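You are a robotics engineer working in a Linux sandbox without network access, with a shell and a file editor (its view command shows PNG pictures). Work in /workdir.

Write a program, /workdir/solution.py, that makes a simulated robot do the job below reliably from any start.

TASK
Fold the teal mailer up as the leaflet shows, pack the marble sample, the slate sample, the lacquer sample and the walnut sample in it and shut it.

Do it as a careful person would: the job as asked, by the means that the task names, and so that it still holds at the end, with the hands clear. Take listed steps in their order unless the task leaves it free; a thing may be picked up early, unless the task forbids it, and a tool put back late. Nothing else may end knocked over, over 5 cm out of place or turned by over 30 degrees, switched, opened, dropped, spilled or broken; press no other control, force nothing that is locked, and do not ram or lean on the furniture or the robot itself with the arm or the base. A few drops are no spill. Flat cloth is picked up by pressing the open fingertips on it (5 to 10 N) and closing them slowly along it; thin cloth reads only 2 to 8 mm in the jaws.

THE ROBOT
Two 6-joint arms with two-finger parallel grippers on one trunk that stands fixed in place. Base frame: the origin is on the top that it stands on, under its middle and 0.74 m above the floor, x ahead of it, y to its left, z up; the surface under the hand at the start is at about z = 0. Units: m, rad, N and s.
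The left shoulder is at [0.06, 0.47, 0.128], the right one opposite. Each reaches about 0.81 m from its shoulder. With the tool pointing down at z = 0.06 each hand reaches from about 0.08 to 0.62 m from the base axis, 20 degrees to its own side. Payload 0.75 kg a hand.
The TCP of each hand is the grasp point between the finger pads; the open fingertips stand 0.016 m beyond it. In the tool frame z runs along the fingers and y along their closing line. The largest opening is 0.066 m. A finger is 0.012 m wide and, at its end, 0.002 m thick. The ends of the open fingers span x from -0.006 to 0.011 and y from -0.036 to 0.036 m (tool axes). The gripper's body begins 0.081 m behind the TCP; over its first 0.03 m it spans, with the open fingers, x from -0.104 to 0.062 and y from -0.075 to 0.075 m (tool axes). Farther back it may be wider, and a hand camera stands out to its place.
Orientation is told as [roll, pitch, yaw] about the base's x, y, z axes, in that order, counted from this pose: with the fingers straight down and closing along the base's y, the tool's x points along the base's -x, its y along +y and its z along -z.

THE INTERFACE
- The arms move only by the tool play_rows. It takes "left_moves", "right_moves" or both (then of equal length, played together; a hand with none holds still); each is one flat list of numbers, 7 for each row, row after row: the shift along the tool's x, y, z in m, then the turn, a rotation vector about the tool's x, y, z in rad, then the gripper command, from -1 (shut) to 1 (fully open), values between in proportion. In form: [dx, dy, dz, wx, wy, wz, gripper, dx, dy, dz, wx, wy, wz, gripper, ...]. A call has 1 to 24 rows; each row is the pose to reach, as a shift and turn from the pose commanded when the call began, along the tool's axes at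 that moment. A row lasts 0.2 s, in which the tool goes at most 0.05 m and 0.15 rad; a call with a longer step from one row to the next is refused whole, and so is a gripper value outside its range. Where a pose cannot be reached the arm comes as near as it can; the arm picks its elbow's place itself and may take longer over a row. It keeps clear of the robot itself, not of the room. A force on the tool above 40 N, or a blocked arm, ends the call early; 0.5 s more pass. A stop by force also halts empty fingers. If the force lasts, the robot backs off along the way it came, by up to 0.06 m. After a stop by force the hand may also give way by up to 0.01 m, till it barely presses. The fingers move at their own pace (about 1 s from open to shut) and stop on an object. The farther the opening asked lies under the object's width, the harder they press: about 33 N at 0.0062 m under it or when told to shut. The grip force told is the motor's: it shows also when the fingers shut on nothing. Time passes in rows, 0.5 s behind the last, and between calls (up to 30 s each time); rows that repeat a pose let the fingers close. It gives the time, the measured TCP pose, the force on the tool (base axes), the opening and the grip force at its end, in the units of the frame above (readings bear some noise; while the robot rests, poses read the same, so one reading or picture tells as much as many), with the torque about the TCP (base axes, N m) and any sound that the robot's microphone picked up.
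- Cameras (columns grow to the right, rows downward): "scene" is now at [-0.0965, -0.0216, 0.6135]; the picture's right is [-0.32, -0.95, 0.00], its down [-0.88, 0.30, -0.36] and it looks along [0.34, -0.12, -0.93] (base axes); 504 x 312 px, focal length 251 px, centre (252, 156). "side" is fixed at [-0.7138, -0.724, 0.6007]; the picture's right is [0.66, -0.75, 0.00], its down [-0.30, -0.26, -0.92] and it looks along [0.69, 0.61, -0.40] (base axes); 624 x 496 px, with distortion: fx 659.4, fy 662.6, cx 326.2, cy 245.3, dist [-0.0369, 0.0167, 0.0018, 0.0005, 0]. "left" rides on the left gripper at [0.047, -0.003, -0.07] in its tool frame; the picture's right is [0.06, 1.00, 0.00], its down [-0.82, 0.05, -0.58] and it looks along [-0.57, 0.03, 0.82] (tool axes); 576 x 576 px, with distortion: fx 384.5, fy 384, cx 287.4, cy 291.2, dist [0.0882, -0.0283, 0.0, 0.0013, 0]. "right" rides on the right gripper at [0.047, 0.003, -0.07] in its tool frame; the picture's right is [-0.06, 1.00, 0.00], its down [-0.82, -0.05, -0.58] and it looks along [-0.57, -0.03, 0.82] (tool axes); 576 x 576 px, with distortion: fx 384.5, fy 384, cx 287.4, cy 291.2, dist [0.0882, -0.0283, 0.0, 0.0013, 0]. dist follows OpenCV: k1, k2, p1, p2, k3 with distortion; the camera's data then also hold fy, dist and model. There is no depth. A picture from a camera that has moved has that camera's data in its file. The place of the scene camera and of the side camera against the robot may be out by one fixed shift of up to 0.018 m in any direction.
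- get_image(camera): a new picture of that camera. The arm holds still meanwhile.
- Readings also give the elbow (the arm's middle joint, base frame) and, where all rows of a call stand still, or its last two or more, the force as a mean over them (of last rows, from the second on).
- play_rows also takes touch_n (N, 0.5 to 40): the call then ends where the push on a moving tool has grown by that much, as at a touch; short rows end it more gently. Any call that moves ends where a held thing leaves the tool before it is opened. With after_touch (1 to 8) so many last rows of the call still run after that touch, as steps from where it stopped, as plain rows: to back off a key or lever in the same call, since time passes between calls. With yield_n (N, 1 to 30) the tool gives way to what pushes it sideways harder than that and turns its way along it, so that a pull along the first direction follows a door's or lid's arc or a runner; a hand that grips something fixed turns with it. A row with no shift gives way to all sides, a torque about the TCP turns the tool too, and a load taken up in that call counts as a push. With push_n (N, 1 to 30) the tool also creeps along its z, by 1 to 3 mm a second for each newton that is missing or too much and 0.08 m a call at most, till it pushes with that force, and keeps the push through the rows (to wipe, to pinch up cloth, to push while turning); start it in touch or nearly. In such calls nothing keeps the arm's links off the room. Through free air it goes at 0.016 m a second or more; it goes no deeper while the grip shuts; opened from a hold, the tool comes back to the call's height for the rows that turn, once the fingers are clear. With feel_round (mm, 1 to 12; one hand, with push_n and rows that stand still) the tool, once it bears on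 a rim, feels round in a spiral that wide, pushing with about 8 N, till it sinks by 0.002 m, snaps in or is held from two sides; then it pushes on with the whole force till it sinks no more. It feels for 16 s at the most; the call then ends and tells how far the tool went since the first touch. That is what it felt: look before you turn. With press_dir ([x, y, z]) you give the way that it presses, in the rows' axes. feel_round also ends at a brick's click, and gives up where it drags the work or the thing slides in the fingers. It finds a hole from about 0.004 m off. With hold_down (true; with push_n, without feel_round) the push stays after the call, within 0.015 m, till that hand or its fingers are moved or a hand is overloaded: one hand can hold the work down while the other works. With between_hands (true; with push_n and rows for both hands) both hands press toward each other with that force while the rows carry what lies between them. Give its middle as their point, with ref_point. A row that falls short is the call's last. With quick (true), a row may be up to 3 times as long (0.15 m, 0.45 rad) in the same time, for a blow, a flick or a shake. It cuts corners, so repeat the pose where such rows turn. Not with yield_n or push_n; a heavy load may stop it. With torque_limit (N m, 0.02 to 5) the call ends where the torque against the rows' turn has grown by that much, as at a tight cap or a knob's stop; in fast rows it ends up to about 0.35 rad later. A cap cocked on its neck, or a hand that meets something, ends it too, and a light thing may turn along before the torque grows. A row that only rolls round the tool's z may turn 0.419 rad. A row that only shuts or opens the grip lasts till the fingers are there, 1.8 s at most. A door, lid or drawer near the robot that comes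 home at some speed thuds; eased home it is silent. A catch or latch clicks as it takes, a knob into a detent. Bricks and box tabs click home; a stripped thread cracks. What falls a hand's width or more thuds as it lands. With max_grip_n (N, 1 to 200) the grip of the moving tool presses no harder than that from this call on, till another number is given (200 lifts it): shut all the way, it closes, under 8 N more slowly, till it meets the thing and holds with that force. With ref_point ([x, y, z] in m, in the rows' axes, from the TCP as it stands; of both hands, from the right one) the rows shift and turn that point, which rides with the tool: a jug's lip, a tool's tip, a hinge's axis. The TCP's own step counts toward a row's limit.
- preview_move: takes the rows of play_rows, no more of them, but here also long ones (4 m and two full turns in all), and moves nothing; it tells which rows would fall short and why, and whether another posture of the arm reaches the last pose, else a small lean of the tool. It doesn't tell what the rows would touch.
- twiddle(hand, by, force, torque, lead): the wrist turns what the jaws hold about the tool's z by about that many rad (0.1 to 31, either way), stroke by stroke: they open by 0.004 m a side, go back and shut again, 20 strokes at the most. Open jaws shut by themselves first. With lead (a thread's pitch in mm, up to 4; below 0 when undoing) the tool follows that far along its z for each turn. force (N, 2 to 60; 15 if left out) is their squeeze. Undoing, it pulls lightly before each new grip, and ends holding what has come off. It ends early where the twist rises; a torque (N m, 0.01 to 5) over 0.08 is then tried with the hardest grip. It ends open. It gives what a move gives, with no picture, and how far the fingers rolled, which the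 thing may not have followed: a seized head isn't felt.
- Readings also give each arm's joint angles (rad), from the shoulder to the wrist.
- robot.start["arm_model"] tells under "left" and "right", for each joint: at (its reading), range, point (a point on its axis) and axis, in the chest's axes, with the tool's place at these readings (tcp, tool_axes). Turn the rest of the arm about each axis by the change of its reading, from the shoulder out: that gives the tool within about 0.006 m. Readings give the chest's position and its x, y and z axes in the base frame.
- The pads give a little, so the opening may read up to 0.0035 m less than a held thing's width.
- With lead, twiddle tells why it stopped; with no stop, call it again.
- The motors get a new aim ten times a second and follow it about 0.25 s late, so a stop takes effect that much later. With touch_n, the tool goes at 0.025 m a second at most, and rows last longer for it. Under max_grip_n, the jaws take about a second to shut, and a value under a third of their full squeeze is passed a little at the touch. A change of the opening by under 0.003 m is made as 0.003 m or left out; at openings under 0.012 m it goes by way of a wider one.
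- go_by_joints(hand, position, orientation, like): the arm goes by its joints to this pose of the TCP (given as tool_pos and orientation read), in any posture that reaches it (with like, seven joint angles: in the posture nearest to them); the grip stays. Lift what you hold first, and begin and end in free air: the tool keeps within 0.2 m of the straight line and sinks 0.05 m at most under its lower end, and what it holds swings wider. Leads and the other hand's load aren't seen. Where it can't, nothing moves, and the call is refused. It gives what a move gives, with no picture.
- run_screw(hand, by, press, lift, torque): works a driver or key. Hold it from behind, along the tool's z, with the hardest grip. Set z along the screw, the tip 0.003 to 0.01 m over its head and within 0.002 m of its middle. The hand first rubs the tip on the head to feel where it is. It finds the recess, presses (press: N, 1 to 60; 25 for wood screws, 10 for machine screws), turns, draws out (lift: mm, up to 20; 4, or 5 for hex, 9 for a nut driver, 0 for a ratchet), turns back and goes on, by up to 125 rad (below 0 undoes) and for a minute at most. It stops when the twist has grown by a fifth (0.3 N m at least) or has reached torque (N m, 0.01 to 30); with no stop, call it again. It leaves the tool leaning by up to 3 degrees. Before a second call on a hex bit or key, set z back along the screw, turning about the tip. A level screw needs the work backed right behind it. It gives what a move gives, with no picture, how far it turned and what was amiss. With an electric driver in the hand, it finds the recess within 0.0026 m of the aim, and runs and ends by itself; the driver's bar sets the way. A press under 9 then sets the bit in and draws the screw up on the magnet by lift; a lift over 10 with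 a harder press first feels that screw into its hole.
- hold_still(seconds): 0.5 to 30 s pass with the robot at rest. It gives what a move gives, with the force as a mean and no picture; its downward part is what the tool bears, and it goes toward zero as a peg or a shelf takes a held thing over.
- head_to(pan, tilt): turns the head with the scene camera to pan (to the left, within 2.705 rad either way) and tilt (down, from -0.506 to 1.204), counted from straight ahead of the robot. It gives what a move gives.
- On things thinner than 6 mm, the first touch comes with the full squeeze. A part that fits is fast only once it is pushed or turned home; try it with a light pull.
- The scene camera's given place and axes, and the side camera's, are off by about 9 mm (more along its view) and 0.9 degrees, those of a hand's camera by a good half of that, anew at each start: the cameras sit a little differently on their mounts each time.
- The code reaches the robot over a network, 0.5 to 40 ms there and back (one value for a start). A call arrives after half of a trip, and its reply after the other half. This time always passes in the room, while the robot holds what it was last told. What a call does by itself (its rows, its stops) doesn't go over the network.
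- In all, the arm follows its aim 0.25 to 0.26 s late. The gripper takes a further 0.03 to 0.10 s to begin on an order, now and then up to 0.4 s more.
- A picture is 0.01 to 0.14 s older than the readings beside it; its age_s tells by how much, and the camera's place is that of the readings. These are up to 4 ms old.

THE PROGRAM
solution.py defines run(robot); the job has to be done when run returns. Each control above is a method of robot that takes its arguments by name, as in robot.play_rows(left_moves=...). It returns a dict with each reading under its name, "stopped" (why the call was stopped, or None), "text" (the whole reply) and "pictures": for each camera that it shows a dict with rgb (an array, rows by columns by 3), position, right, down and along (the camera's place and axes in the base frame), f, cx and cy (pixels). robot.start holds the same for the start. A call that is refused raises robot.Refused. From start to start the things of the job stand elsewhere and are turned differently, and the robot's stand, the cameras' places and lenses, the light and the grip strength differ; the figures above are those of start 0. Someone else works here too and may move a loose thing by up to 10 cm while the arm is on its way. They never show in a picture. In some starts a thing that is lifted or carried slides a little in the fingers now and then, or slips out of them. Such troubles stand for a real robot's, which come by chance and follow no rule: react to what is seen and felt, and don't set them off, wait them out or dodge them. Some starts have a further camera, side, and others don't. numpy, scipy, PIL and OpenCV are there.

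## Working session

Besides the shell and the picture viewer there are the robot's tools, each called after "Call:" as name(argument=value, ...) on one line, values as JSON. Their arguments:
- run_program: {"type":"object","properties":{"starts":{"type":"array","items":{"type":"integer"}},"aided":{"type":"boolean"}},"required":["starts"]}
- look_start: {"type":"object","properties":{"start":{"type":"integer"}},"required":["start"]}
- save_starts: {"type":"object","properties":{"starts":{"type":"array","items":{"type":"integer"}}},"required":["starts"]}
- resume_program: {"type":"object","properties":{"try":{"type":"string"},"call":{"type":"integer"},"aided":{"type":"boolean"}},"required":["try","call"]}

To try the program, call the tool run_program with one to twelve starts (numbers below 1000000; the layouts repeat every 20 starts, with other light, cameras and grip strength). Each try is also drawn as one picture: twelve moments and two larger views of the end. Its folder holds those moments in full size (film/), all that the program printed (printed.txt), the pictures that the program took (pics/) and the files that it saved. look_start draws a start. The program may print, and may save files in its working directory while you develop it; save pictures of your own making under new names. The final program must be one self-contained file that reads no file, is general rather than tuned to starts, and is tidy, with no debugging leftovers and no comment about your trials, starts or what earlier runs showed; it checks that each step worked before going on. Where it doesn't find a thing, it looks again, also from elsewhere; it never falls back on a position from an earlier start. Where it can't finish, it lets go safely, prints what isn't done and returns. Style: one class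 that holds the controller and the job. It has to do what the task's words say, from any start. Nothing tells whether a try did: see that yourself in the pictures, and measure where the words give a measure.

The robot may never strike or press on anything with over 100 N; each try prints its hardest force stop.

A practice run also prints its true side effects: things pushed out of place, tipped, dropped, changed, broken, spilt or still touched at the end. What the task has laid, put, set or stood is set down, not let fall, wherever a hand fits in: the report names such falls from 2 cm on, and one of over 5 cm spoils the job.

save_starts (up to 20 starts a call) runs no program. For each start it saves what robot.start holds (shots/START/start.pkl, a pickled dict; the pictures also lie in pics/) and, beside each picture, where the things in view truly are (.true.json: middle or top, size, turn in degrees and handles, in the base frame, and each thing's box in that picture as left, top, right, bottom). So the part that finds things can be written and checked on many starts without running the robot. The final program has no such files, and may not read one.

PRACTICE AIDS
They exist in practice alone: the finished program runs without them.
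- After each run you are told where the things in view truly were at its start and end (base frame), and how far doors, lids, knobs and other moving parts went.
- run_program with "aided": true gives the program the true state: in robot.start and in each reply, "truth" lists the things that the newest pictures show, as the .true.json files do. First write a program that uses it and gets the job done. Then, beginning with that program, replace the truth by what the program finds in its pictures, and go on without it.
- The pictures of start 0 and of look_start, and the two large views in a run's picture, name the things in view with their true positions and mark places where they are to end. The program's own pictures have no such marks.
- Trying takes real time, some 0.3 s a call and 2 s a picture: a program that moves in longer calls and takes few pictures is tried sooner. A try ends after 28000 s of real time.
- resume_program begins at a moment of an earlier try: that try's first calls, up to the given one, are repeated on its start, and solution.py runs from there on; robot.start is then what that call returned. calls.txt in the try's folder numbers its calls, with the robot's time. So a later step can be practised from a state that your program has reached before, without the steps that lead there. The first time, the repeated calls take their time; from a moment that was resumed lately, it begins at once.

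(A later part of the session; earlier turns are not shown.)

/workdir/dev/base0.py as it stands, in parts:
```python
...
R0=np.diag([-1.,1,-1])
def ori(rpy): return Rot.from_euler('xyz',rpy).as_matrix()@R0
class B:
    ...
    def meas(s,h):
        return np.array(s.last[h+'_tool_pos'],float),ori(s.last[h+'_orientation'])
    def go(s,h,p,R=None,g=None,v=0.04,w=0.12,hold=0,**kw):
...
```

Call:
run_program(starts=[0])

```text
start 0: the program ran to its end; ended at 17 s after 22 calls; force stops 0; side effects: none; picture: runs/003_start0/film.png
truly, at the start (base frame, m): teal mailer middle [0.125, 0.146, 0.002], turned -92.0 degrees; marble sample middle [0.141, -0.23, 0.014], turned 179.0 degrees; teal mailer inside top [0.129, 0.146, 0.003], turned -92.0 degrees; slate sample middle [0.056, -0.318, 0.014], turned 179.0 degrees; lacquer sample middle [0.063, -0.225, 0.014], turned 173.0 degrees; walnut sample middle [0.134, -0.324, 0.014], turned 173.0 degrees; fingertip towel middle [0.454, 0.679, 0.019], its own corners [[0.475, 0.755, 0.003], [0.546, 0.674, 0.003], [0.334, 0.617, 0.003], [0.465, 0.736, 0.029]], 33% lying open; teal mailer left lid wing middle [0.315, 0.249, 0.002], turned to 0.0 degrees (shut 90.0, open 0.0); blue pyjama top middle [0.324, -0.4, 0.029], its own corners (two of the hem, then the upper outer ends) [[0.372, -0.42, 0.002], [0.306, -0.414, 0.001], [0.238, -0.42, 0.001], [0.389, -0.362, 0.001]], the middle of its top edge [0.269, -0.385, 0.022], 20% lying open; fingertip towel middle [0.28, 0.71, 0.023], its own corners [[0.336, 0.695, 0.003], [0.292, 0.608, 0.003], [0.227, 0.621, 0.003], [0.358, 0.745, 0.003]], 27% lying open; teal mailer left back ear middle [0.222, 0.265, 0.002], turned to 0.0 degrees (shut 90.0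, open 0.0); teal mailer left inner wall middle [0.133, 0.345, 0.002], turned to 0.0 degrees (shut 90.0, open 0.0); teal mailer left wall top middle [0.132, 0.311, 0.002], turned to 0.0 degrees (shut 90.0, open 0.0); sample board middle [0.098, -0.274, 0.005], turned 176.0 degrees; teal mailer left outer wall middle [0.13, 0.276, 0.002], turned to 0.0 degrees (shut 90.0, open 0.0); teal mailer tuck flap middle [0.397, 0.135, 0.002], turned to -0.0 degrees (shut 90.0, open 0.0)
truly, at the end (base frame, m): teal mailer middle [0.125, 0.146, 0.002], turned -92.0 degrees; marble sample middle [0.141, -0.23, 0.014], turned 179.0 degrees; teal mailer inside top [0.129, 0.146, 0.003], turned -92.0 degrees; slate sample middle [0.056, -0.318, 0.014], turned 179.0 degrees; lacquer sample middle [0.063, -0.225, 0.014], turned 173.0 degrees; walnut sample middle [0.134, -0.324, 0.014], turned 173.0 degrees; teal mailer tuck flap middle [0.397, 0.135, 0.002], turned to -0.0 degrees (shut 90.0, open 0.0); mailer leaflet middle [0.534, 0.049, 0.133], turned -110.0 degrees; teal mailer lid middle [0.309, 0.139, 0.002], turned to -0.0 degrees (shut 90.0, open 0.0); teal mailer left lid wing middle [0.315, 0.249, 0.002], turned to 0.0 degrees (shut 90.0, open 0.0); teal mailer right lid wing middle [0.306, 0.028, 0.002], turned to 0.0 degrees (shut 90.0, open 0.0); teal mailer back wall middle [0.218, 0.142, 0.002], turned to -0.0 degrees (shut 90.0, open 0.0); teal mailer left back ear middle [0.222, 0.265, 0.002], turned to 0.0 degrees (shut 90.0, open 0.0); teal mailer right back ear middle [0.211, 0.02, 0.002], turned to 0.0 degrees (shut 90.0, open 0.0); blue pyjama top middle [0.324, -0.4, 0.029], its own corners (two of the hem, then the upper outer ends) [[0.372, -0.42, 0.002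], [0.306, -0.414, 0.001], [0.238, -0.42, 0.001], [0.389, -0.362, 0.001]], the middle of its top edge [0.269, -0.385, 0.022], 20% lying open; teal mailer left outer wall middle [0.13, 0.276, 0.002], turned to 0.0 degrees (shut 90.0, open 0.0)
truly, parts that move: teal mailer left lid wing turns from 90 (shut) to 0 (open) degrees: 0 at the start, 0 to 0 on the way, 0 at the end; teal mailer left back ear turns from 90 (shut) to 0 (open) degrees: 0 at the start, 0 to 0 on the way, 0 at the end; teal mailer left inner wall turns from 90 (shut) to 0 (open) degrees: 0 at the start, 0 to 0 on the way, 0 at the end; teal mailer left wall top turns from 90 (shut) to 0 (open) degrees: 0 at the start, 0 to 0 on the way, 0 at the end; teal mailer left outer wall turns from 90 (shut) to 0 (open) degrees: 0 at the start, 0 to 0 on the way, 0 at the end; teal mailer tuck flap turns from 90 (shut) to 0 (open) degrees: -0 at the start, -0 to -0 on the way, -0 at the end; teal mailer lid turns from 90 (shut) to 0 (open) degrees: -0 at the start, -0 to -0 on the way, -0 at the end; teal mailer back wall turns from 90 (shut) to 0 (open) degrees: -0 at the start, -0 to -0 on the way, -0 at the end
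left cmd [0.3 0.4 0.3] err mm [-0.1  0.5 -5.4] rot [ 0.5  0.5 -0.3] F [-0.7, 1.3, -4.2]
left cmd [0.37 0.24 0.25] err mm [-1.   0.3  5.6] rot [ 0.1 -0.4  0. ] F [1.0, -0.9, 2.8]
left cmd [0.37 0.13 0.25] err mm [-4.   2.9 -2.3] rot [ 1.1 -0.1 -0.2] F [-2.1, 5.7, -3.3]
left cmd [0.33 0.24 0.17] err mm [-1.6 -0.4 -3.5] rot [ 0.7 -0.1  0.1] F [3.1, -3.4, 0.7]
left cmd [0.33 0.13 0.17] err mm [-0.4  6.1 -4.5] rot [ 1.  -0.3 -0. ] F [-1.8, 5.0, -2.0]
left cmd [0.3 0.2 0.3] err mm [-2.7 -1.3 -5.1] rot [ 1.2 -0.4 -0.1] F [-3.1, 2.0, -3.3]
left cmd [0.1  0.3  0.17] err mm [ 4.8 -1.6 -1.2] rot [ 0.9 -1.3  0.4] F [2.7, -2.4, 0.5]
left cmd [0.12 0.16 0.17] err mm [ 2.7  4.9 -5.9] rot [ 1.2 -0.7  0.1] F [-2.0, 3.9, -1.2]
left cmd [0.22 0.08 0.17] err mm [-1.7  3.3 -3.4] rot [ 1.1 -0.5 -0.2] F [-4.7, 5.6, -1.9]
left cmd [0.3  0.15 0.17] err mm [ 0.4  1.4 -1.2] rot [ 1.2 -0.3  0.4] F [-5.5, 4.2, -2.7]
left cmd [0.25 0.28 0.17] err mm [ 2.7 -3.  -1.3] rot [ 0.9 -0.2  0.1] F [4.9, -3.2, 0.3]
left cmd [0.4  0.15 0.17] err mm [-0.8  4.8 -0.1] rot [ 1.1 -0.   0.3] F [-8.0, 6.7, -2.2]
```

```bash
cd /workdir/runs/003_start0/pics; ls *left.png; python3 -c "
import cv2,numpy as np,glob
f=sorted(glob.glob('*left.png'))[1:]
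a=[cv2.rotate(cv2.imread(x),cv2.ROTATE_180) for x in [f[1],f[3]]]
cv2.imwrite('/tmp/a.png',cv2.resize(np.hstack(a),None,fx=1.5,fy=1.5,interpolation=cv2.INTER_CUBIC))
"
```

```text
000_left.png
003_left.png
005_left.png
008_left.png
010_left.png
013_left.png
016_left.png
018_left.png
020_left.png
022_left.png
025_left.png
```

View /tmp/a.png

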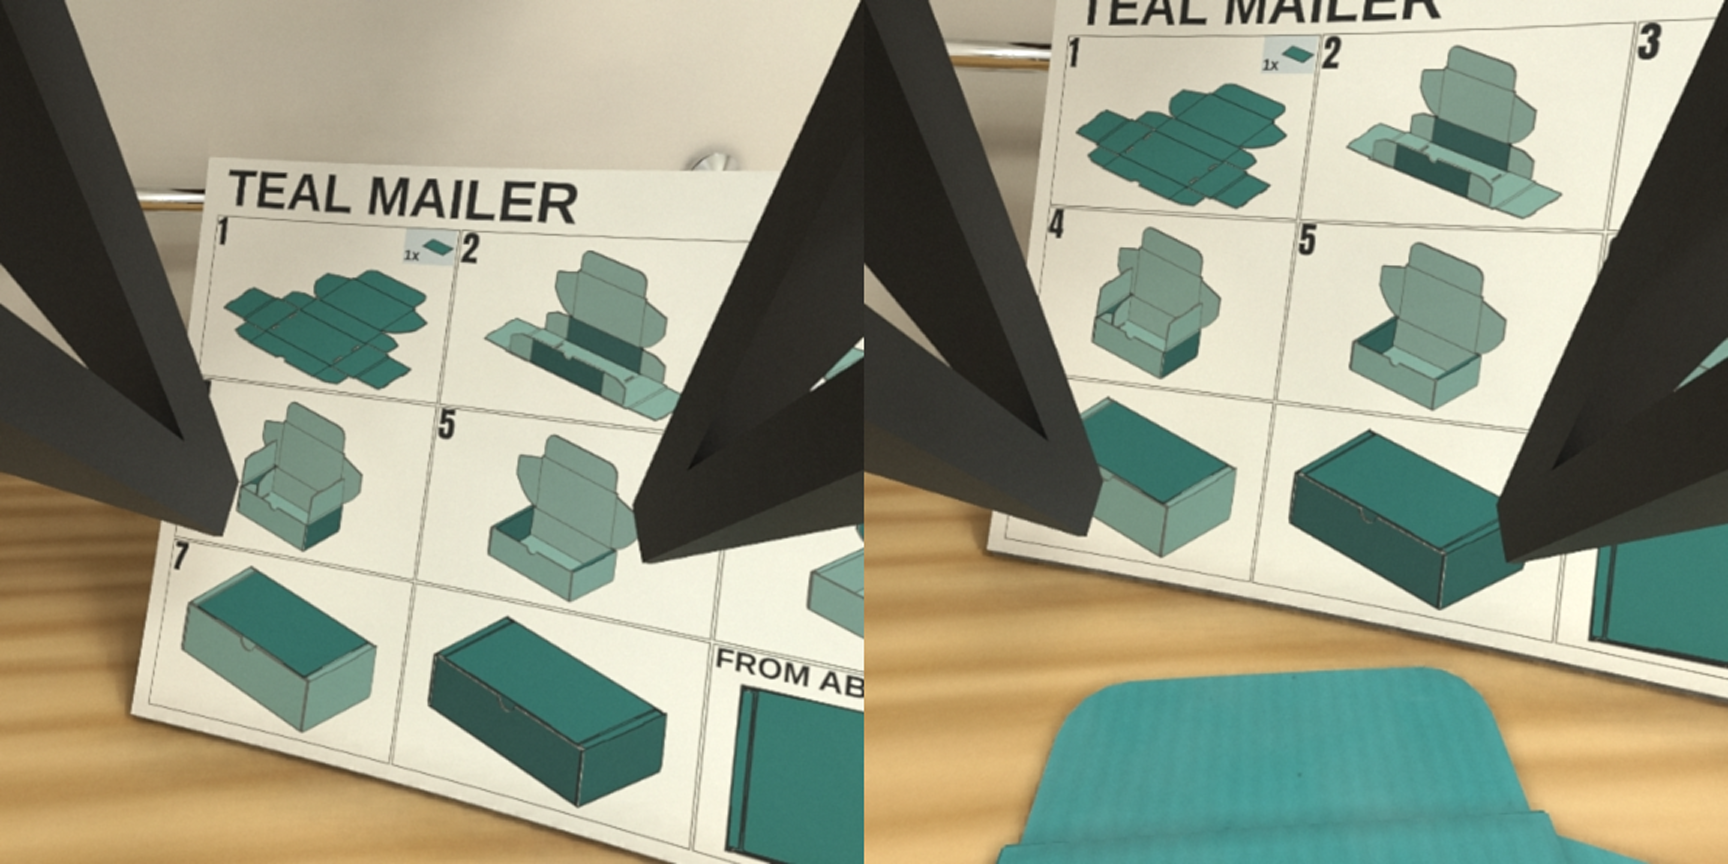

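```bash
cd /workdir; cat > dev/vis0.py <<'E'
import numpy as np,cv2,json,glob
def load(f):
    c=json.load(open(f[:-4]+'.json')); c={k:(np.array(v) if isinstance(v,list) else v) for k,v in c.items()}
    c['rgb']=cv2.imread(f)[...,::-1].copy(); return c
def proj(c,P,R=None,p=None):
    R=np.array([c['right'],c['down'],c['along']]).T if R is None else R
    p=c['position'] if p is None else p
    Q=(P-p)@R; z=np.maximum(Q[...,2],1e-4); x=Q[...,0]/z; y=Q[...,1]/z
    if 'dist' in c:
        k1,k2,p1,p2,k3=c['dist']; r2=np.minimum(x*x+y*y,2.0); d=1+k1*r2+k2*r2**2+k3*r2**3
        x,y=x*d+2*p1*x*y+p2*(r2+2*x*x),y*d+p1*(r2+2*y*y)+2*p2*x*y
    return np.stack([c['f']*x+c['cx'],c.get('fy',c['f'])*y+c['cy']],-1)
def rect(c,org,yaw,ur=(-0.16,0.34),vr=(-0.26,0.26),res=0.001,z=0.003,R=None,p=None):
    u=np.arange(ur[1],ur[0],-res); v=np.arange(vr[1],vr[0],-res)
    U,V=np.meshgrid(u,v,indexing='ij'); ca,sa=np.cos(yaw),np.sin(yaw)
    P=np.stack([org[0]+ca*U-sa*V,org[1]+sa*U+ca*V,0*U+z],-1)
    m=proj(c,P,R,p).astype(np.float32)
    return cv2.remap(c['rgb'],m[...,0],m[...,1],cv2.INTER_CUBIC)
E
cat > /tmp/m.py <<'E'
import sys; sys.path.insert(0,'dev')
from vis0 import *
f=sorted(glob.glob('runs/003_start0/pics/*left.png'))[5:]
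ims=[rect(load(x),(0.125,0.146),np.radians(-2.2)) for x in f]
for im in ims:
    for u in [-0.0615,0.0615,0.1246,0.2441]: cv2.line(im,(0,int((0.34-u)*1000)),(520,int((0.34-u)*1000)),(255,0,0),1)
    for v in [-0.098,0.098]: cv2.line(im,(int((0.26-v)*1000),0),(int((0.26-v)*1000),500),(255,0,0),1)
cv2.imwrite('/tmp/a.png',np.vstack([np.hstack(ims[:3]),np.hstack(ims[3:])])[...,::-1])
E
python3 /tmp/m.py
```

```text
(no output)
```

View /tmp/a.png

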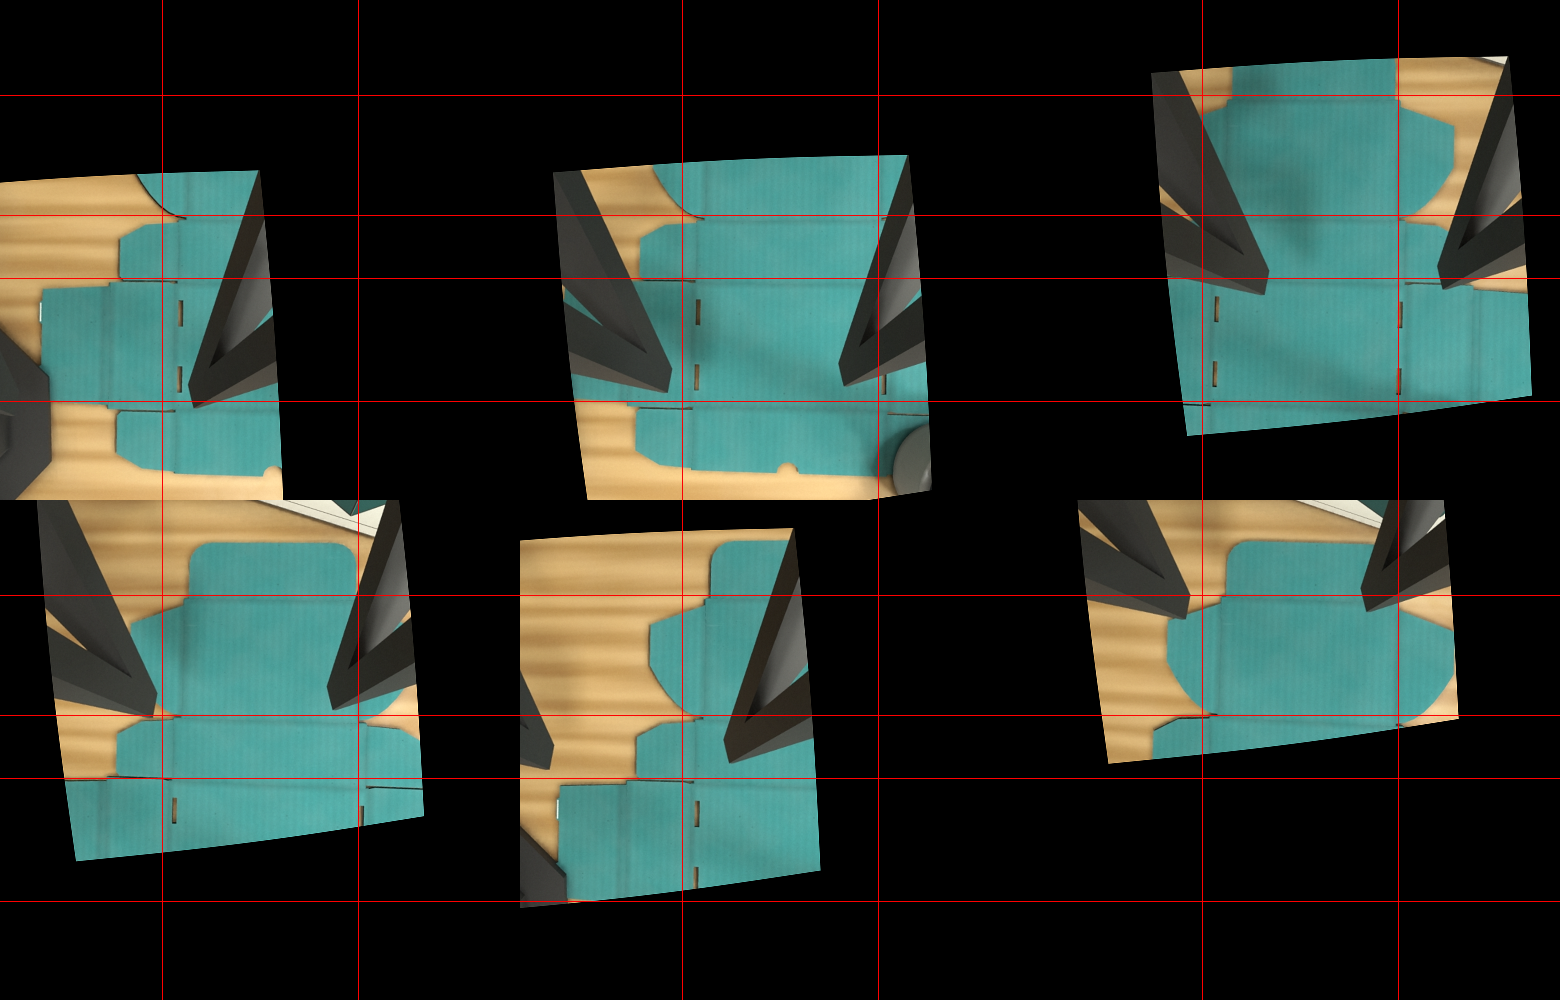

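```bash
cd /workdir; cat > /tmp/m.py <<'E'
import sys; sys.path.insert(0,'dev')
from vis0 import *
from scipy.optimize import least_squares
from scipy.spatial.transform import Rotation as Rot
from scipy.ndimage import map_coordinates
f=sorted(glob.glob('runs/003_start0/pics/*left.png'))[5:]+['runs/002_start0/pics/008_left.png','runs/002_start0/pics/010_left.png']
org=np.array([0.125,0.146]); yaw=np.radians(-2.2)
def W(uv,z=0.003):
    ca,sa=np.cos(yaw),np.sin(yaw); u,v=uv[...,0],uv[...,1]
    return np.stack([org[0]+ca*u-sa*v,org[1]+sa*u+ca*v,0*u+z],-1)
# crease lines (dark valleys) as references
segs=[((-.0615,-.085),(-.0615,.085)),((.0615,-.085),(.0615,.085)),((.1246,-.08),(.1246,.08)),((.2441,-.075),(.2441,.075))]
for s in(1,-1):
    segs+=[((-.015,s*.0983),(.015,s*.0983)),((-.05,s*.1647),(.05,s*.1647)),((.135,s*.087),(.235,s*.087)),((.07,s*.095),(.115,s*.095)),((-.07,s*.095),(-.115,s*.095))]
out=[]
for x in f:
    c=load(x); R0=np.array([c['right'],c['down'],c['along']]).T; p0=c['position']; d=np.zeros(6)
    g=cv2.GaussianBlur(c['rgb'].astype(np.float32),(0,0),1.5); teal=(g[...,1]-g[...,0])>35; G=g[...,1]
    pose=lambda d:(Rot.from_rotvec(d[3:]).as_matrix()@R0,p0+d[:3])
    for it,rng in enumerate([.02,.008,.004,.003,.003]):
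        obs=[]
        for a,b in segs:
            a,b=np.array(a),np.array(b); L=np.linalg.norm(b-a); t=(b-a)/L; n=np.array([-t[1],t[0]])
            k=max(1,int(L/0.03))
            for i in range(k):
                m=a+t*L*(i+.5)/k; o=np.arange(-rng-.004,rng+.004,.0002); l=np.linspace(-.014,.014,30)
                uv=m+o[:,None,None]*n+l[None,:,None]*t
                px=proj(c,W(uv),*pose(d))
                if px.min()<3 or px.max()>572: continue
                T=map_coordinates(teal.astype(float),[px[...,1],px[...,0]],order=0)
                if T.mean()<.98: continue
                pr=map_coordinates(G,[px[...,1],px[...,0]],order=1).mean(1)
                from scipy.ndimage import gaussian_filter1d as gf
                wide=abs(abs(m[1])-.1647)<1e-4
                r=gf(pr,14 if wide else 6,order=2)[20:-20]; j=r.argmax()+20
                q=proj(c,W(m+o[j]*n),*pose(d)); obs.append((m,t,q))
        def res(d):
            r=[]
            for m,t,q in obs:
                a=proj(c,W(m),*pose(d)); b=proj(c,W(m+t*.002),*pose(d))-a; b/=np.linalg.norm(b)
                r.append(b[0]*(q-a)[1]-b[1]*(q-a)[0])
            return np.r_[r,d[:3]/.02,d[3:]/.08]
        o=least_squares(res,d,loss='soft_l1',f_scale=.7); d=o.x
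    print(x,len(obs),np.median(abs(o.fun)).round(2),(d[:3]*1000).round(1),np.degrees(d[3:]).round(1))
    out.append(rect(c,org,yaw,ur=(-.14,.32),vr=(-.25,.25),res=.0004,R=pose(d)[0],p=pose(d)[1]).astype(np.float32))
out=np.array(out); out=np.concatenate([out,out[:,:,::-1]])
ok=(out.max(-1)>100)[...,None]
m=(out*ok).sum(0)/np.maximum(ok.sum(0),1)
m=m[:,:640].astype(np.uint8).copy()
m=cv2.rotate(m,cv2.ROTATE_90_CLOCKWISE); m=cv2.resize(m,None,fx=1.6,fy=1.6,interpolation=cv2.INTER_CUBIC)
for u in range(-140,320,10):
    X=int((u+140)*4); cv2.line(m,(X,0),(X,1024),(255,0,0) if u%50==0 else (90,90,200),1) if u%50==0 else None
    for v in range(0,250,10): cv2.circle(m,(X,int((250-v)*4)),1,(255,0,0),-1)
    if u%50==0: cv2.putText(m,str(u),(X,15),0,.5,(0,0,0))
for v in range(0,250,50): cv2.line(m,(0,(250-v)*4),(1840,(250-v)*4),(255,0,0)); cv2.putText(m,str(v),(0,(250-v)*4),0,.5,(0,0,0))
cv2.imwrite('/tmp/a.png',m[...,::-1])
E
python3 /tmp/m.py
```

```text
runs/003_start0/pics/013_left.png 10 0.85 [ -9.2  27.9 -23.3] [-5.2 -3.3  1.9]
runs/003_start0/pics/016_left.png 19 0.21 [ 2.1  3.5 -2.6] [ 1.5 -0.9  0.9]
runs/003_start0/pics/018_left.png 26 0.33 [ 3.9  5.6 -0.7] [ 0.8 -0.5  1.4]
runs/003_start0/pics/020_left.png 22 0.33 [ 0.8  6.1 -2.6] [ 0.9 -0.9  1.5]
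runs/003_start0/pics/022_left.png 11 0.25 [-19.4   4.9  -9. ] [ 0.9 -4.7  1.7]
runs/003_start0/pics/025_left.png 14 0.17 [ 2.8  1.3 -2.9] [ 1.9 -0.2  1.8]
runs/002_start0/pics/008_left.png 35 0.42 [ 5.8 15.  -2.4] [-0.3 -0.6  2. ]
runs/002_start0/pics/010_left.png 11 0.3 [16.5  7.9  8.5] [0.2 3.7 0.6]
```

View /tmp/a.png

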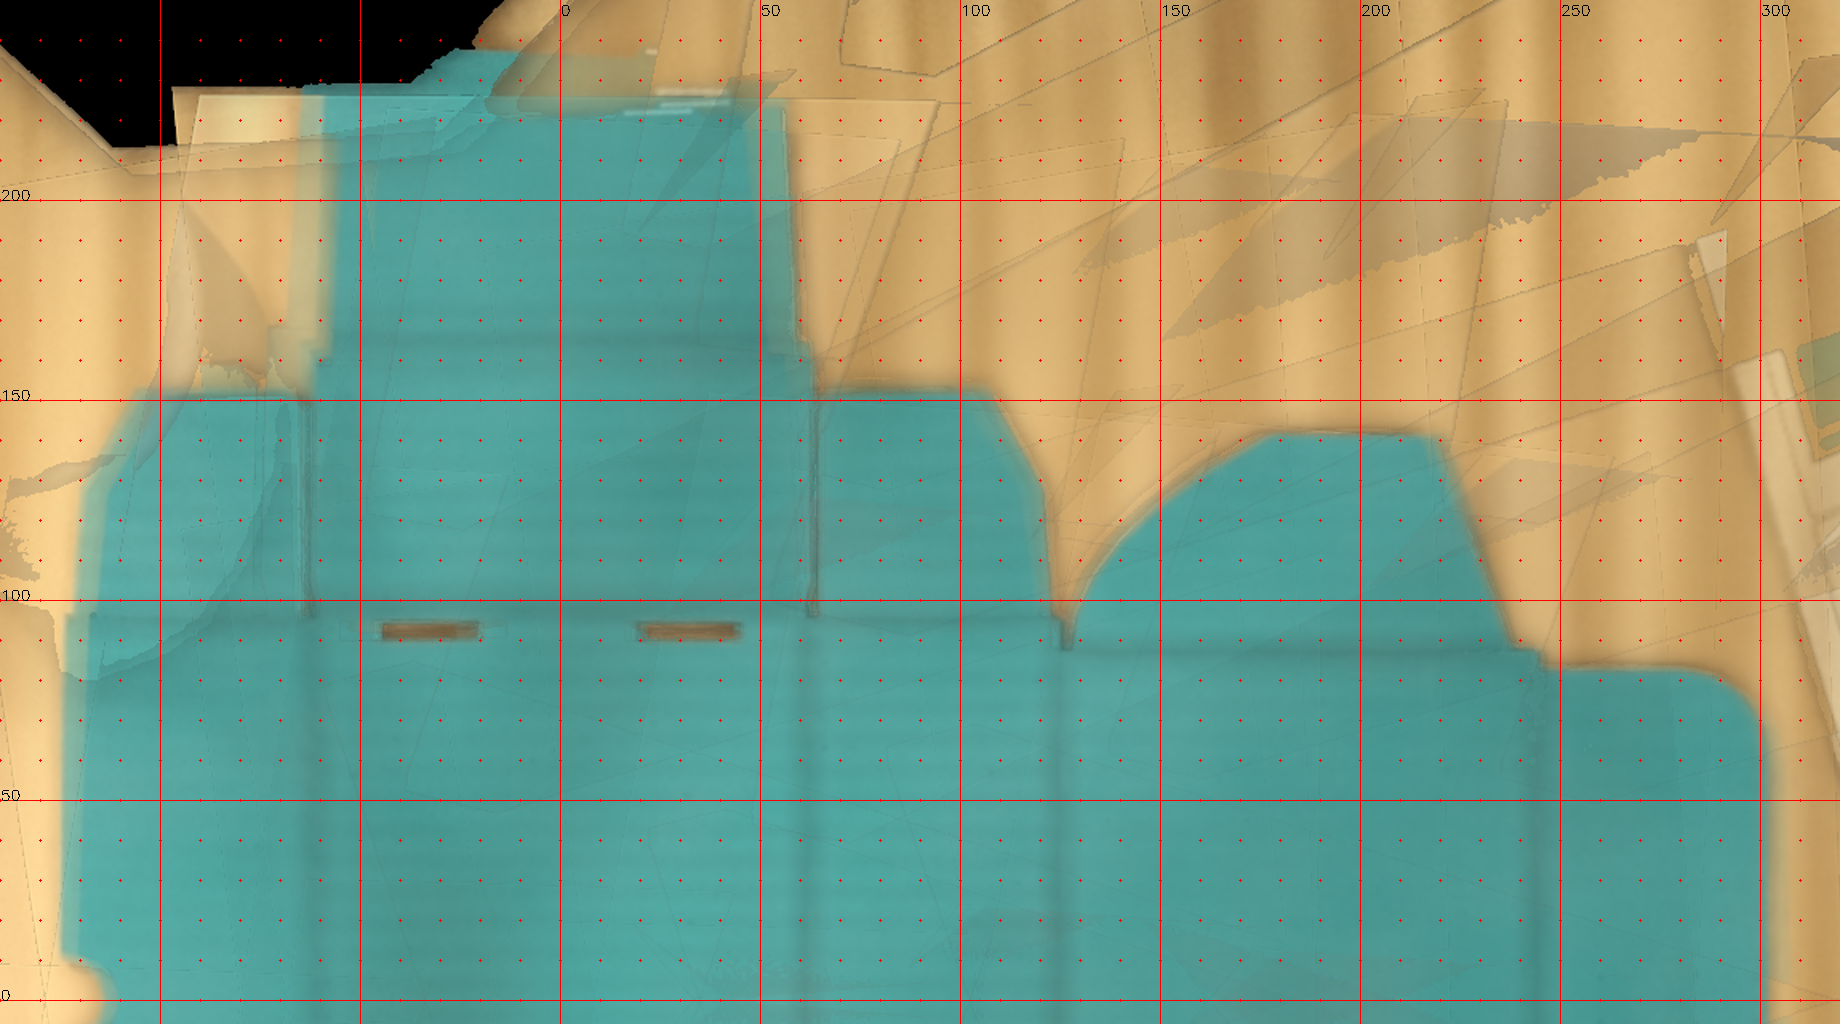

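```bash
cd /workdir; cat >> dev/base0.py <<'E'
    def go2(s,T,g={},v=0.04,w=0.12,hold=0,**kw):
        for h in g: s.g[h]=g[h]
        n=1; D={}
        for h,(p,R) in T.items():
            p0,Ra=s.cmd[h]; R=Ra if R is None else R; p=np.array(p,float)
            rv=Rot.from_matrix(Ra.T@R).as_rotvec(); D[h]=(p0,Ra,p,rv)
            n=max(n,int(np.ceil(max(np.linalg.norm(p-p0)/v,np.linalg.norm(rv)/w))))
        K=[k/n for k in range(1,n+1)]+[1]*hold
        while K:
            ch,K=K[:24],K[24:]; a={}; end={}
            for h,(p0,Ra,p,rv) in D.items():
                pc,Rc=s.cmd[h]; rows=[]
                for k in ch:
                    q,Q=p0+(p-p0)*k,Ra@Rot.from_rotvec(rv*k).as_matrix()
                    rows+=list(Rc.T@(q-pc))+list(Rot.from_matrix(Rc.T@Q).as_rotvec())+[s.g[h]]
                a[h+'_moves']=[float(x) for x in rows]; end[h]=(q,Q)
            s.last=s.r.play_rows(**a,**kw); s.cmd.update(end)
            if s.last['stopped']:
                print('STOP',s.last['stopped'])
                for h in D: s.cmd[h]=s.meas(h)
                break
    def tr(s,tag='',cams=('scene',)):
        T={}
        for c in cams:
            for t in s.r.get_image(camera=c)['truth']: T[t['name']]=t
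        m=T.get('teal mailer',{})
        print('TR',tag,m.get('centre'),m.get('yaw'),m.get('tilt'),{n[12:]:t['now'] for n,t in T.items() if 'now' in t and 'mailer' in n and abs(t['now'])>0.5},len(T))
        return T
def tool(z,y):
    z=np.array(z,float); z/=np.linalg.norm(z); y=np.array(y,float); y-=z*(y@z); y/=np.linalg.norm(y)
    return np.array([np.cross(y,z),y,z]).T
E
cat dev/base0.py > solution.py; cat >> solution.py <<'E'
def run(robot):
    b=B(robot)
    robot.head_to(pan=0.5,tilt=1.2)
    b.go('left',[0.13,0.17,0.10],ori([0,0,0]))
    b.go('left',[0.13,0.17,0.04])
    print(robot.preview_move(left_moves=[0,0,0.01,0,0,0,1])['text'])
    print(robot.preview_move(left_moves=[0,-0.5,0.0,0,0,0,1])['text'])
    b.go('left',[0.13,0.17,0.0],v=0.004,touch_n=3)
    print(b.last['text'])
    p=b.cmd['left'][0].copy()
    for d in [0,0.003,0.006,0.009,0.012]:
        b.go('left',p-[0,0,d],hold=2)
    b.tr('pressed',('scene','left','side'))
    b.go('left',p+[0.04,0,-0.009],v=0.01)
    b.tr('dragged')
    b.go('left',p+[0.04,-0.04,-0.009],v=0.01)
    b.tr('dragged')
    b.go('left',p+[0.04,-0.04,-0.009],ori([0,0,0.3]),w=0.05)
    b.tr('turned')
    b.go('left',p+[0.04,-0.04,-0.009],ori([0,0,0.0]),w=0.05)
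    b.tr('turned')
    b.go('left',p+[0.04,-0.04,0.1])
    b.tr('up')
E
```

```text
(no output)
```

Call:
run_program(starts=[0], aided=true)

```text
start 0: the program ran to its end; ended at 21 s after 24 calls; force stops 0; side effects: none; picture: runs/004_start0/film.png
truly, at the start (base frame, m): teal mailer middle [0.125, 0.146, 0.002], turned -92.0 degrees; marble sample middle [0.141, -0.23, 0.014], turned 179.0 degrees; teal mailer inside top [0.129, 0.146, 0.003], turned -92.0 degrees; slate sample middle [0.056, -0.318, 0.014], turned 179.0 degrees; lacquer sample middle [0.063, -0.225, 0.014], turned 173.0 degrees; walnut sample middle [0.134, -0.324, 0.014], turned 173.0 degrees; fingertip towel middle [0.454, 0.679, 0.019], its own corners [[0.475, 0.755, 0.003], [0.546, 0.674, 0.003], [0.334, 0.617, 0.003], [0.465, 0.736, 0.029]], 33% lying open; teal mailer left lid wing middle [0.315, 0.249, 0.002], turned to 0.0 degrees (shut 90.0, open 0.0); blue pyjama top middle [0.324, -0.4, 0.029], its own corners (two of the hem, then the upper outer ends) [[0.372, -0.42, 0.002], [0.306, -0.414, 0.001], [0.238, -0.42, 0.001], [0.389, -0.362, 0.001]], the middle of its top edge [0.269, -0.385, 0.022], 20% lying open; fingertip towel middle [0.28, 0.71, 0.023], its own corners [[0.336, 0.695, 0.003], [0.292, 0.608, 0.003], [0.227, 0.621, 0.003], [0.358, 0.745, 0.003]], 27% lying open; teal mailer left back ear middle [0.222, 0.265, 0.002], turned to 0.0 degrees (shut 90.0, open 0.0); teal mailer left inner wall middle [0.133, 0.345, 0.002], turned to 0.0 degrees (shut 90.0, open 0.0); teal mailer left wall top middle [0.132, 0.311, 0.002], turned to 0.0 degrees (shut 90.0, open 0.0); sample board middle [0.098, -0.274, 0.005], turned 176.0 degrees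; teal mailer left outer wall middle [0.13, 0.276, 0.002], turned to 0.0 degrees (shut 90.0, open 0.0); teal mailer tuck flap middle [0.397, 0.135, 0.002], turned to -0.0 degrees (shut 90.0, open 0.0)
truly, at the end (base frame, m): teal mailer middle [0.155, 0.116, 0.002], turned -90.0 degrees; marble sample middle [0.141, -0.23, 0.014], turned 179.0 degrees; teal mailer inside top [0.159, 0.116, 0.003], turned -90.0 degrees; slate sample middle [0.056, -0.318, 0.014], turned 179.0 degrees; lacquer sample middle [0.063, -0.225, 0.014], turned 173.0 degrees; walnut sample middle [0.134, -0.324, 0.014], turned 173.0 degrees; teal mailer back wall middle [0.249, 0.116, 0.002], turned to -0.0 degrees (shut 90.0, open 0.0); teal mailer front wall middle [0.063, 0.117, 0.002], turned to 0.2 degrees (shut 90.0, open 0.0); teal mailer left outer wall middle [0.156, 0.246, 0.002], turned to 0.2 degrees (shut 90.0, open 0.0); teal mailer left back ear middle [0.248, 0.238, 0.002], turned to 0.1 degrees (shut 90.0, open 0.0); teal mailer right outer wall middle [0.154, -0.014, 0.002], turned to 0.1 degrees (shut 90.0, open 0.0); teal mailer left wall top middle [0.157, 0.281, 0.002], turned to -0.0 degrees (shut 90.0, open 0.0); teal mailer left front ear middle [0.065, 0.239, 0.002], turned to 0.0 degrees (shut 90.0, open 0.0); teal mailer right back ear middle [0.246, -0.007, 0.002], turned to 0.1 degrees (shut 90.0, open 0.0); teal mailer lid middle [0.34, 0.115, 0.002], turned to 0.1 degrees (shut 90.0, open 0.0); teal mailer right front ear middle [0.063, -0.005, 0.002], turned to 0.2 degrees (shut 90.0, open 0.0)
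truly, parts that move: teal mailer left lid wing turns from 90 (shut) to 0 (open) degrees: 0 at the start, 0 to 0 on the way, 0 at the end; teal mailer left back ear turns from 90 (shut) to 0 (open) degrees: 0 at the start, 0 to 0.1 on the way, 0.1 at the end; teal mailer left inner wall turns from 90 (shut) to 0 (open) degrees: 0 at the start, 0 to 0 on the way, -0 at the end; teal mailer left wall top turns from 90 (shut) to 0 (open) degrees: 0 at the start, 0 to 0 on the way, -0 at the end; teal mailer left outer wall turns from 90 (shut) to 0 (open) degrees: 0 at the start, 0 to 0.2 on the way, 0.2 at the end; teal mailer tuck flap turns from 90 (shut) to 0 (open) degrees: -0 at the start, -0 to -0 on the way, -0 at the end; teal mailer back wall turns from 90 (shut) to 0 (open) degrees: -0 at the start, -0 to -0 on the way, -0 at the end; teal mailer front wall turns from 90 (shut) to 0 (open) degrees: 0 at the start, 0 to 0.2 on the way, 0.2 at the end
the last pose from here)
STOP stopped in row 8 (left hand): the force on the tool changed by as much as was asked; the commanded pose now lies on the row's line, as far along as the tool got
left cmd [0.13 0.17 0.  ] err mm [ 4.2 -0.5 19.3] rot [ 0.1 -1.1  0. ] F [-0.8, 1.0, 1.5]
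time_s: 7.3
left_tool_pos: [0.1342, 0.1695, 0.0193]
left_orientation: [0.002, -0.019, 0.0]
left_wrist_force: [-0.8, 1.0, 1.5]
left_moment: [-0.18, 0.06, -0.08]
left_grip_width: 0.066
left_gripper_force: 0.0
left_joint angles: [1.342, 0.094, 0.0, 2.217, -0.026, 0.829, 1.358]
left_elbow: [0.08, 0.3849, 0.4209]
right_tool_pos: [0.2821, -0.31, 0.3246]
right_orientation: [-0.009, 0.014, 0.002]
right_wrist_force: [0.7, 0.2, -0.5]
right_moment: [0.05, -0.11, -0.02]
right_grip_width: 0.066
right_gripper_force: 0.0
right_joint angles: [0.625, -0.225, 0.0, 1.491, 0.002, 1.894, 0.621]
right_elbow: [0.053, -0.4751, 0.434]
left joints allow a turn about the tool's z of: [4.363, -1.571]
chest position: [-0.0, 0.0001, 0.128]
chest axes: [[1.0, 0.0, 0.0], [0.0, 1.0, 0.0], [0.0, 0.0, 1.0]]
head pan, tilt: [0.499, 1.201]
stopped in row 8 (left hand): the force on the tool changed by as much as was asked; the commanded pose now lies on the row's line, as far along as the tool got
left cmd [0.1342 0.1695 0.0193] err mm [0.  0.  0.1] rot [-0.  -0.1 -0. ] F [-0.7, 1.1, 1.1]
left cmd [0.1342 0.1695 0.0163] err mm [ 0.4 -1.2  3.1] rot [-0.3 -0.2 -0.1] F [0.3, 1.5, 2.4]
left cmd [0.1342 0.1695 0.0133] err mm [ 0.8 -2.4  5.9] rot [-0.6 -0.3 -0. ] F [0.4, 0.8, 11.2]
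left cmd [0.1342 0.1695 0.0103] err mm [ 0.8 -2.4  8.8] rot [-0.6 -0.3 -0. ] F [-1.4, 3.3, 20.9]
left cmd [0.1342 0.1695 0.0073] err mm [ 0.8 -2.4 11.7] rot [-0.6 -0.3 -0. ] F [-1.5, 6.4, 29.7]
TR pressed [0.125, 0.145, 0.002] -92.0 0 {} 16
left cmd [0.1742 0.1695 0.0103] err mm [-15.6  -4.5   8.7] rot [-0.9  0.5 -0.6] F [-11.3, 4.9, 19.0]
TR dragged [0.145, 0.143, 0.002] -93.0 0 {} 16
left cmd [0.1742 0.1295 0.0103] err mm [-0.5  1.7  8.6] rot [-0.5  0.  -0.1] F [-3.3, 11.4, 16.3]
TR dragged [0.155, 0.117, 0.002] -91.0 0 {} 16
left cmd [0.1742 0.1295 0.0103] err mm [ 0.1 -0.3  8.6] rot [-0.2 -0.4 -1.5] F [-2.0, 9.1, 17.3]
TR turned [0.155, 0.116, 0.002] -90.0 0 {} 16
left cmd [0.1742 0.1295 0.0103] err mm [-7.6 -3.9  8.6] rot [-0.8  0.5  0.3] F [-6.0, 1.8, 14.3]
TR turned [0.155, 0.116, 0.002] -90.0 0 {} 16
left cmd [0.1742 0.1295 0.1193] err mm [-5.5  2.1 -8.5] rot [ 1.1  0.6 -0.2] F [-0.2, 0.5, -3.6]
TR up [0.155, 0.116, 0.002] -90.0 0 {} 16
```

```bash
cd /workdir; head -12 runs/004_start0/printed.txt | cut -c1-700; ls runs/004_start0/pics | grep png; python3 -c "
import cv2,numpy as np,glob
d='runs/004_start0/pics/'
a=cv2.imread(sorted(glob.glob(d+'*side.png'))[1])[120:340,170:400]; a=cv2.resize(a,(602,576),interpolation=cv2.INTER_CUBIC)
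b=cv2.imread(sorted(glob.glob(d+'*left.png'))[1])
c=cv2.imread(sorted(glob.glob(d+'*scene.png'))[1])[40:300,120:400]; c=cv2.resize(c,(620,576),interpolation=cv2.INTER_CUBIC)
cv2.imwrite('/tmp/a.png',np.hstack([a,b,c]))
"
```

```text
left cmd [0.13 0.17 0.1 ] err mm [ 2.1  6.1 -6.6] rot [ 1.3 -0.7  0.1] F [-0.3, 5.3, -1.7]
left cmd [0.13 0.17 0.04] err mm [ 4.2 -1.1  0.6] rot [ 0.3 -1.   0. ] F [0.7, -0.8, 2.1]
every row is in reach
left hand would fall short: row 1 (row 1: the arm is stretched; short by 0.212 m and 0.0 rad; no clear posture reaches the last pose from here)
STOP stopped in row 8 (left hand): the force on the tool changed by as much as was asked; the commanded pose now lies on the row's line, as far along as the tool got
left cmd [0.13 0.17 0.  ] err mm [ 4.2 -0.5 19.3] rot [ 0.1 -1.1  0. ] F [-0.8, 1.0, 1.5]
time_s: 7.3
left_tool_pos: [0.1342, 0.1695, 0.0193]
left_orientation: [0.002, -0.019, 0.0]
left_wrist_force: [-0.8, 1.0, 1.5]
left_moment: [-0.18, 0.06, -0.08]
left_grip_width: 0.066
000_left.png
000_right.png
000_scene.png
000_side.png
014_scene.png
015_left.png
016_side.png
018_scene.png
020_scene.png
022_scene.png
024_scene.png
026_scene.png
```

View /tmp/a.png

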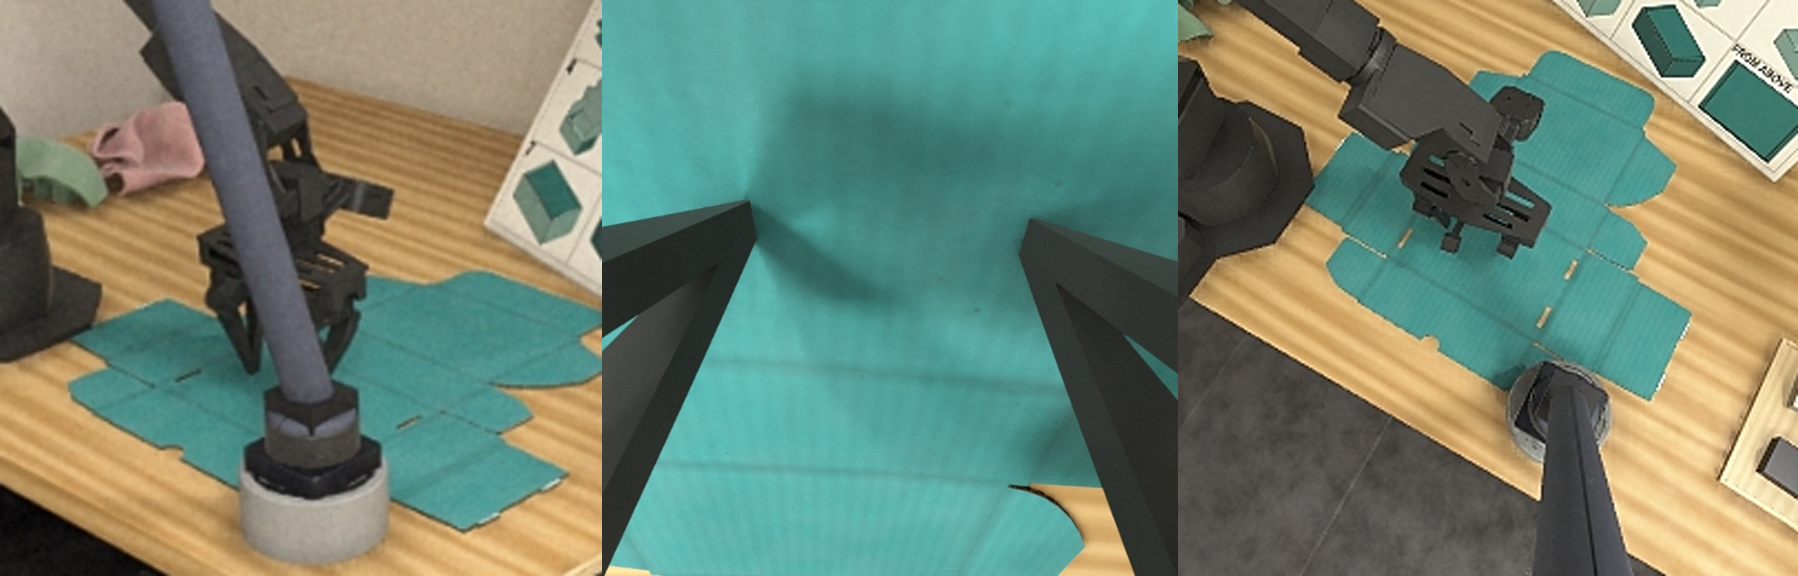

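```bash
cd /workdir; cat > dev/base1.py <<'E'
import numpy as np, cv2, pickle, re
from scipy.spatial.transform import Rotation as Rot
np.set_printoptions(precision=4,suppress=True,linewidth=200)
R0=np.diag([-1.,1,-1])
A=np.array
def ori(rpy): return Rot.from_euler('xyz',rpy).as_matrix()@R0
def tool(z,y):
    z=np.array(z,float); z/=np.linalg.norm(z); y=np.array(y,float); y-=z*(y@z); y/=np.linalg.norm(y)
    return np.array([np.cross(y,z),y,z]).T
def rv(R): return Rot.from_matrix(R).as_rotvec()
def ex(v): return Rot.from_rotvec(v).as_matrix()
class B:
    def __init__(s,robot):
        s.r=robot; s.last=robot.start
        s.cmd={h:s.meas(h) for h in('left','right')}
        s.g={h:float(np.clip(s.last[h+'_grip_width']/0.033-1,-1,1)) for h in s.cmd}
    def meas(s,h):
        return np.array(s.last[h+'_tool_pos'],float),ori(s.last[h+'_orientation'])
    def play(s,paths,**kw):
        n=max(len(p) for p in paths.values())
        paths={h:list(p)+[p[-1]]*(n-len(p)) for h,p in paths.items()}
        for i in range(0,n,24):
            a={}
            for h,P in paths.items():
                pc,Rc=s.cmd[h]; rows=[]
                for q,Q,g in P[i:i+24]: rows+=list(Rc.T@(q-pc))+list(rv(Rc.T@Q))+[g]
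                a[h+'_moves']=[float(x) for x in rows]
            s.last=s.r.play_rows(**a,**kw)
            st=s.last['stopped']
            for h,P in paths.items():
                ch=P[i:i+24]
                if st:
                    m=re.search(r'row (\d+)',st); k=int(m.group(1))-1 if m else len(ch)-1
                    pts=[s.cmd[h]]+[c[:2] for c in ch]; a0,a1=pts[k],pts[k+1]; d=a1[0]-a0[0]
                    t=(s.meas(h)[0]-a0[0])@d/max(d@d,1e-12)
                    s.cmd[h]=(a0[0]+t*d,a0[1]@ex(rv(a0[1].T@a1[1])*np.clip(t,0,1))); s.g[h]=ch[k][2]
                else: s.cmd[h]=ch[-1][:2]; s.g[h]=ch[-1][2]
            if st:
                print('STOP',st[:150]); return False
        return True
    def line(s,h,p,R=None,g=None,v=0.04,w=0.12,hold=0,frm=None):
        p0,Ra=frm or s.cmd[h]; R=Ra if R is None else R; p=np.array(p,float); g=s.g[h] if g is None else g
        r=rv(Ra.T@R); n=max(1,int(np.ceil(max(np.linalg.norm(p-p0)/v,np.linalg.norm(r)/w))))
        P=[(p0+(p-p0)*k/n,Ra@ex(r*k/n),g) for k in range(1,n+1)]
        return P+[P[-1]]*hold
    def go(s,h,p,R=None,g=None,v=0.04,w=0.12,hold=0,quiet=False,**kw):
        ok=s.play({h:s.line(h,p,R,g,v,w,hold)},**kw)
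        if not quiet: s.show(h)
        return ok
    def by(s,h,d,**kw): return s.go(h,s.cmd[h][0]+A(d),**kw)
    def show(s,h):
        m=s.meas(h); p,R=s.cmd[h]
        print(h[0],'at',m[0].round(4),'err',((m[0]-p)*1000).round(1),'rot',np.degrees(rv(m[1]@R.T)).round(1),'F',s.last[h+'_wrist_force'],'w',s.last[h+'_grip_width'])
    def tr(s,tag='',cams=('scene',)):
        T={}
        for c in cams:
            for t in s.r.get_image(camera=c)['truth']: T[t['name']]=t
        m=T.get('teal mailer',{})
        print('TR',tag,m.get('centre'),m.get('yaw'),m.get('tilt'),{n[12:]:t['now'] for n,t in T.items() if 'now' in t and 'mailer' in n and abs(t['now'])>0.5},len(T))
        return T
E
cat dev/base1.py > solution.py; cat >> solution.py <<'E'
def run(robot):
    b=B(robot)
    robot.head_to(pan=0.5,tilt=1.2)
    a=np.radians(55)
    R=tool([0,-np.sin(a),-np.cos(a)],[0,np.cos(a),-np.sin(a)])
    tip=R@A([0.003,0.034,0.016])
    b.go('left',A([0.32,0.31,0.15])-tip,R)
    b.go('left',A([0.32,0.31,0.025])-tip)
    b.by('left',[0,0,-0.04],v=0.004,touch_n=2)
    b.by('left',[0,0,-0.002])
    b.tr('down',('scene','left'))
    b.by('left',[0,-0.04,0],v=0.005)
    b.tr('slid',('scene','left'))
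    b.by('left',[0,0.02,0.0],v=0.005)
    Rr=tool([0.15,np.sin(0.7),-np.cos(0.7)],[0,1,0])
    b.go('right',[0.25,-0.1,0.2],Rr,g=-1)
    b.go('right',[0.27,0.08,0.05],Rr)
    b.by('right',[0,0,-0.06],v=0.004,touch_n=3)
    b.by('right',[0,0,-0.008])
    b.tr('held')
    for k in range(6):
        b.by('left',[0,-0.006,0],v=0.003)
        b.tr('push')
    b.tr('pushed',('left','side'))
    for k in range(4):
        b.by('left',[0,-0.002,0.005],v=0.003)
        b.tr('lift')
    b.tr('lifted',('left','side'))
E
```

```text
(no output)
```

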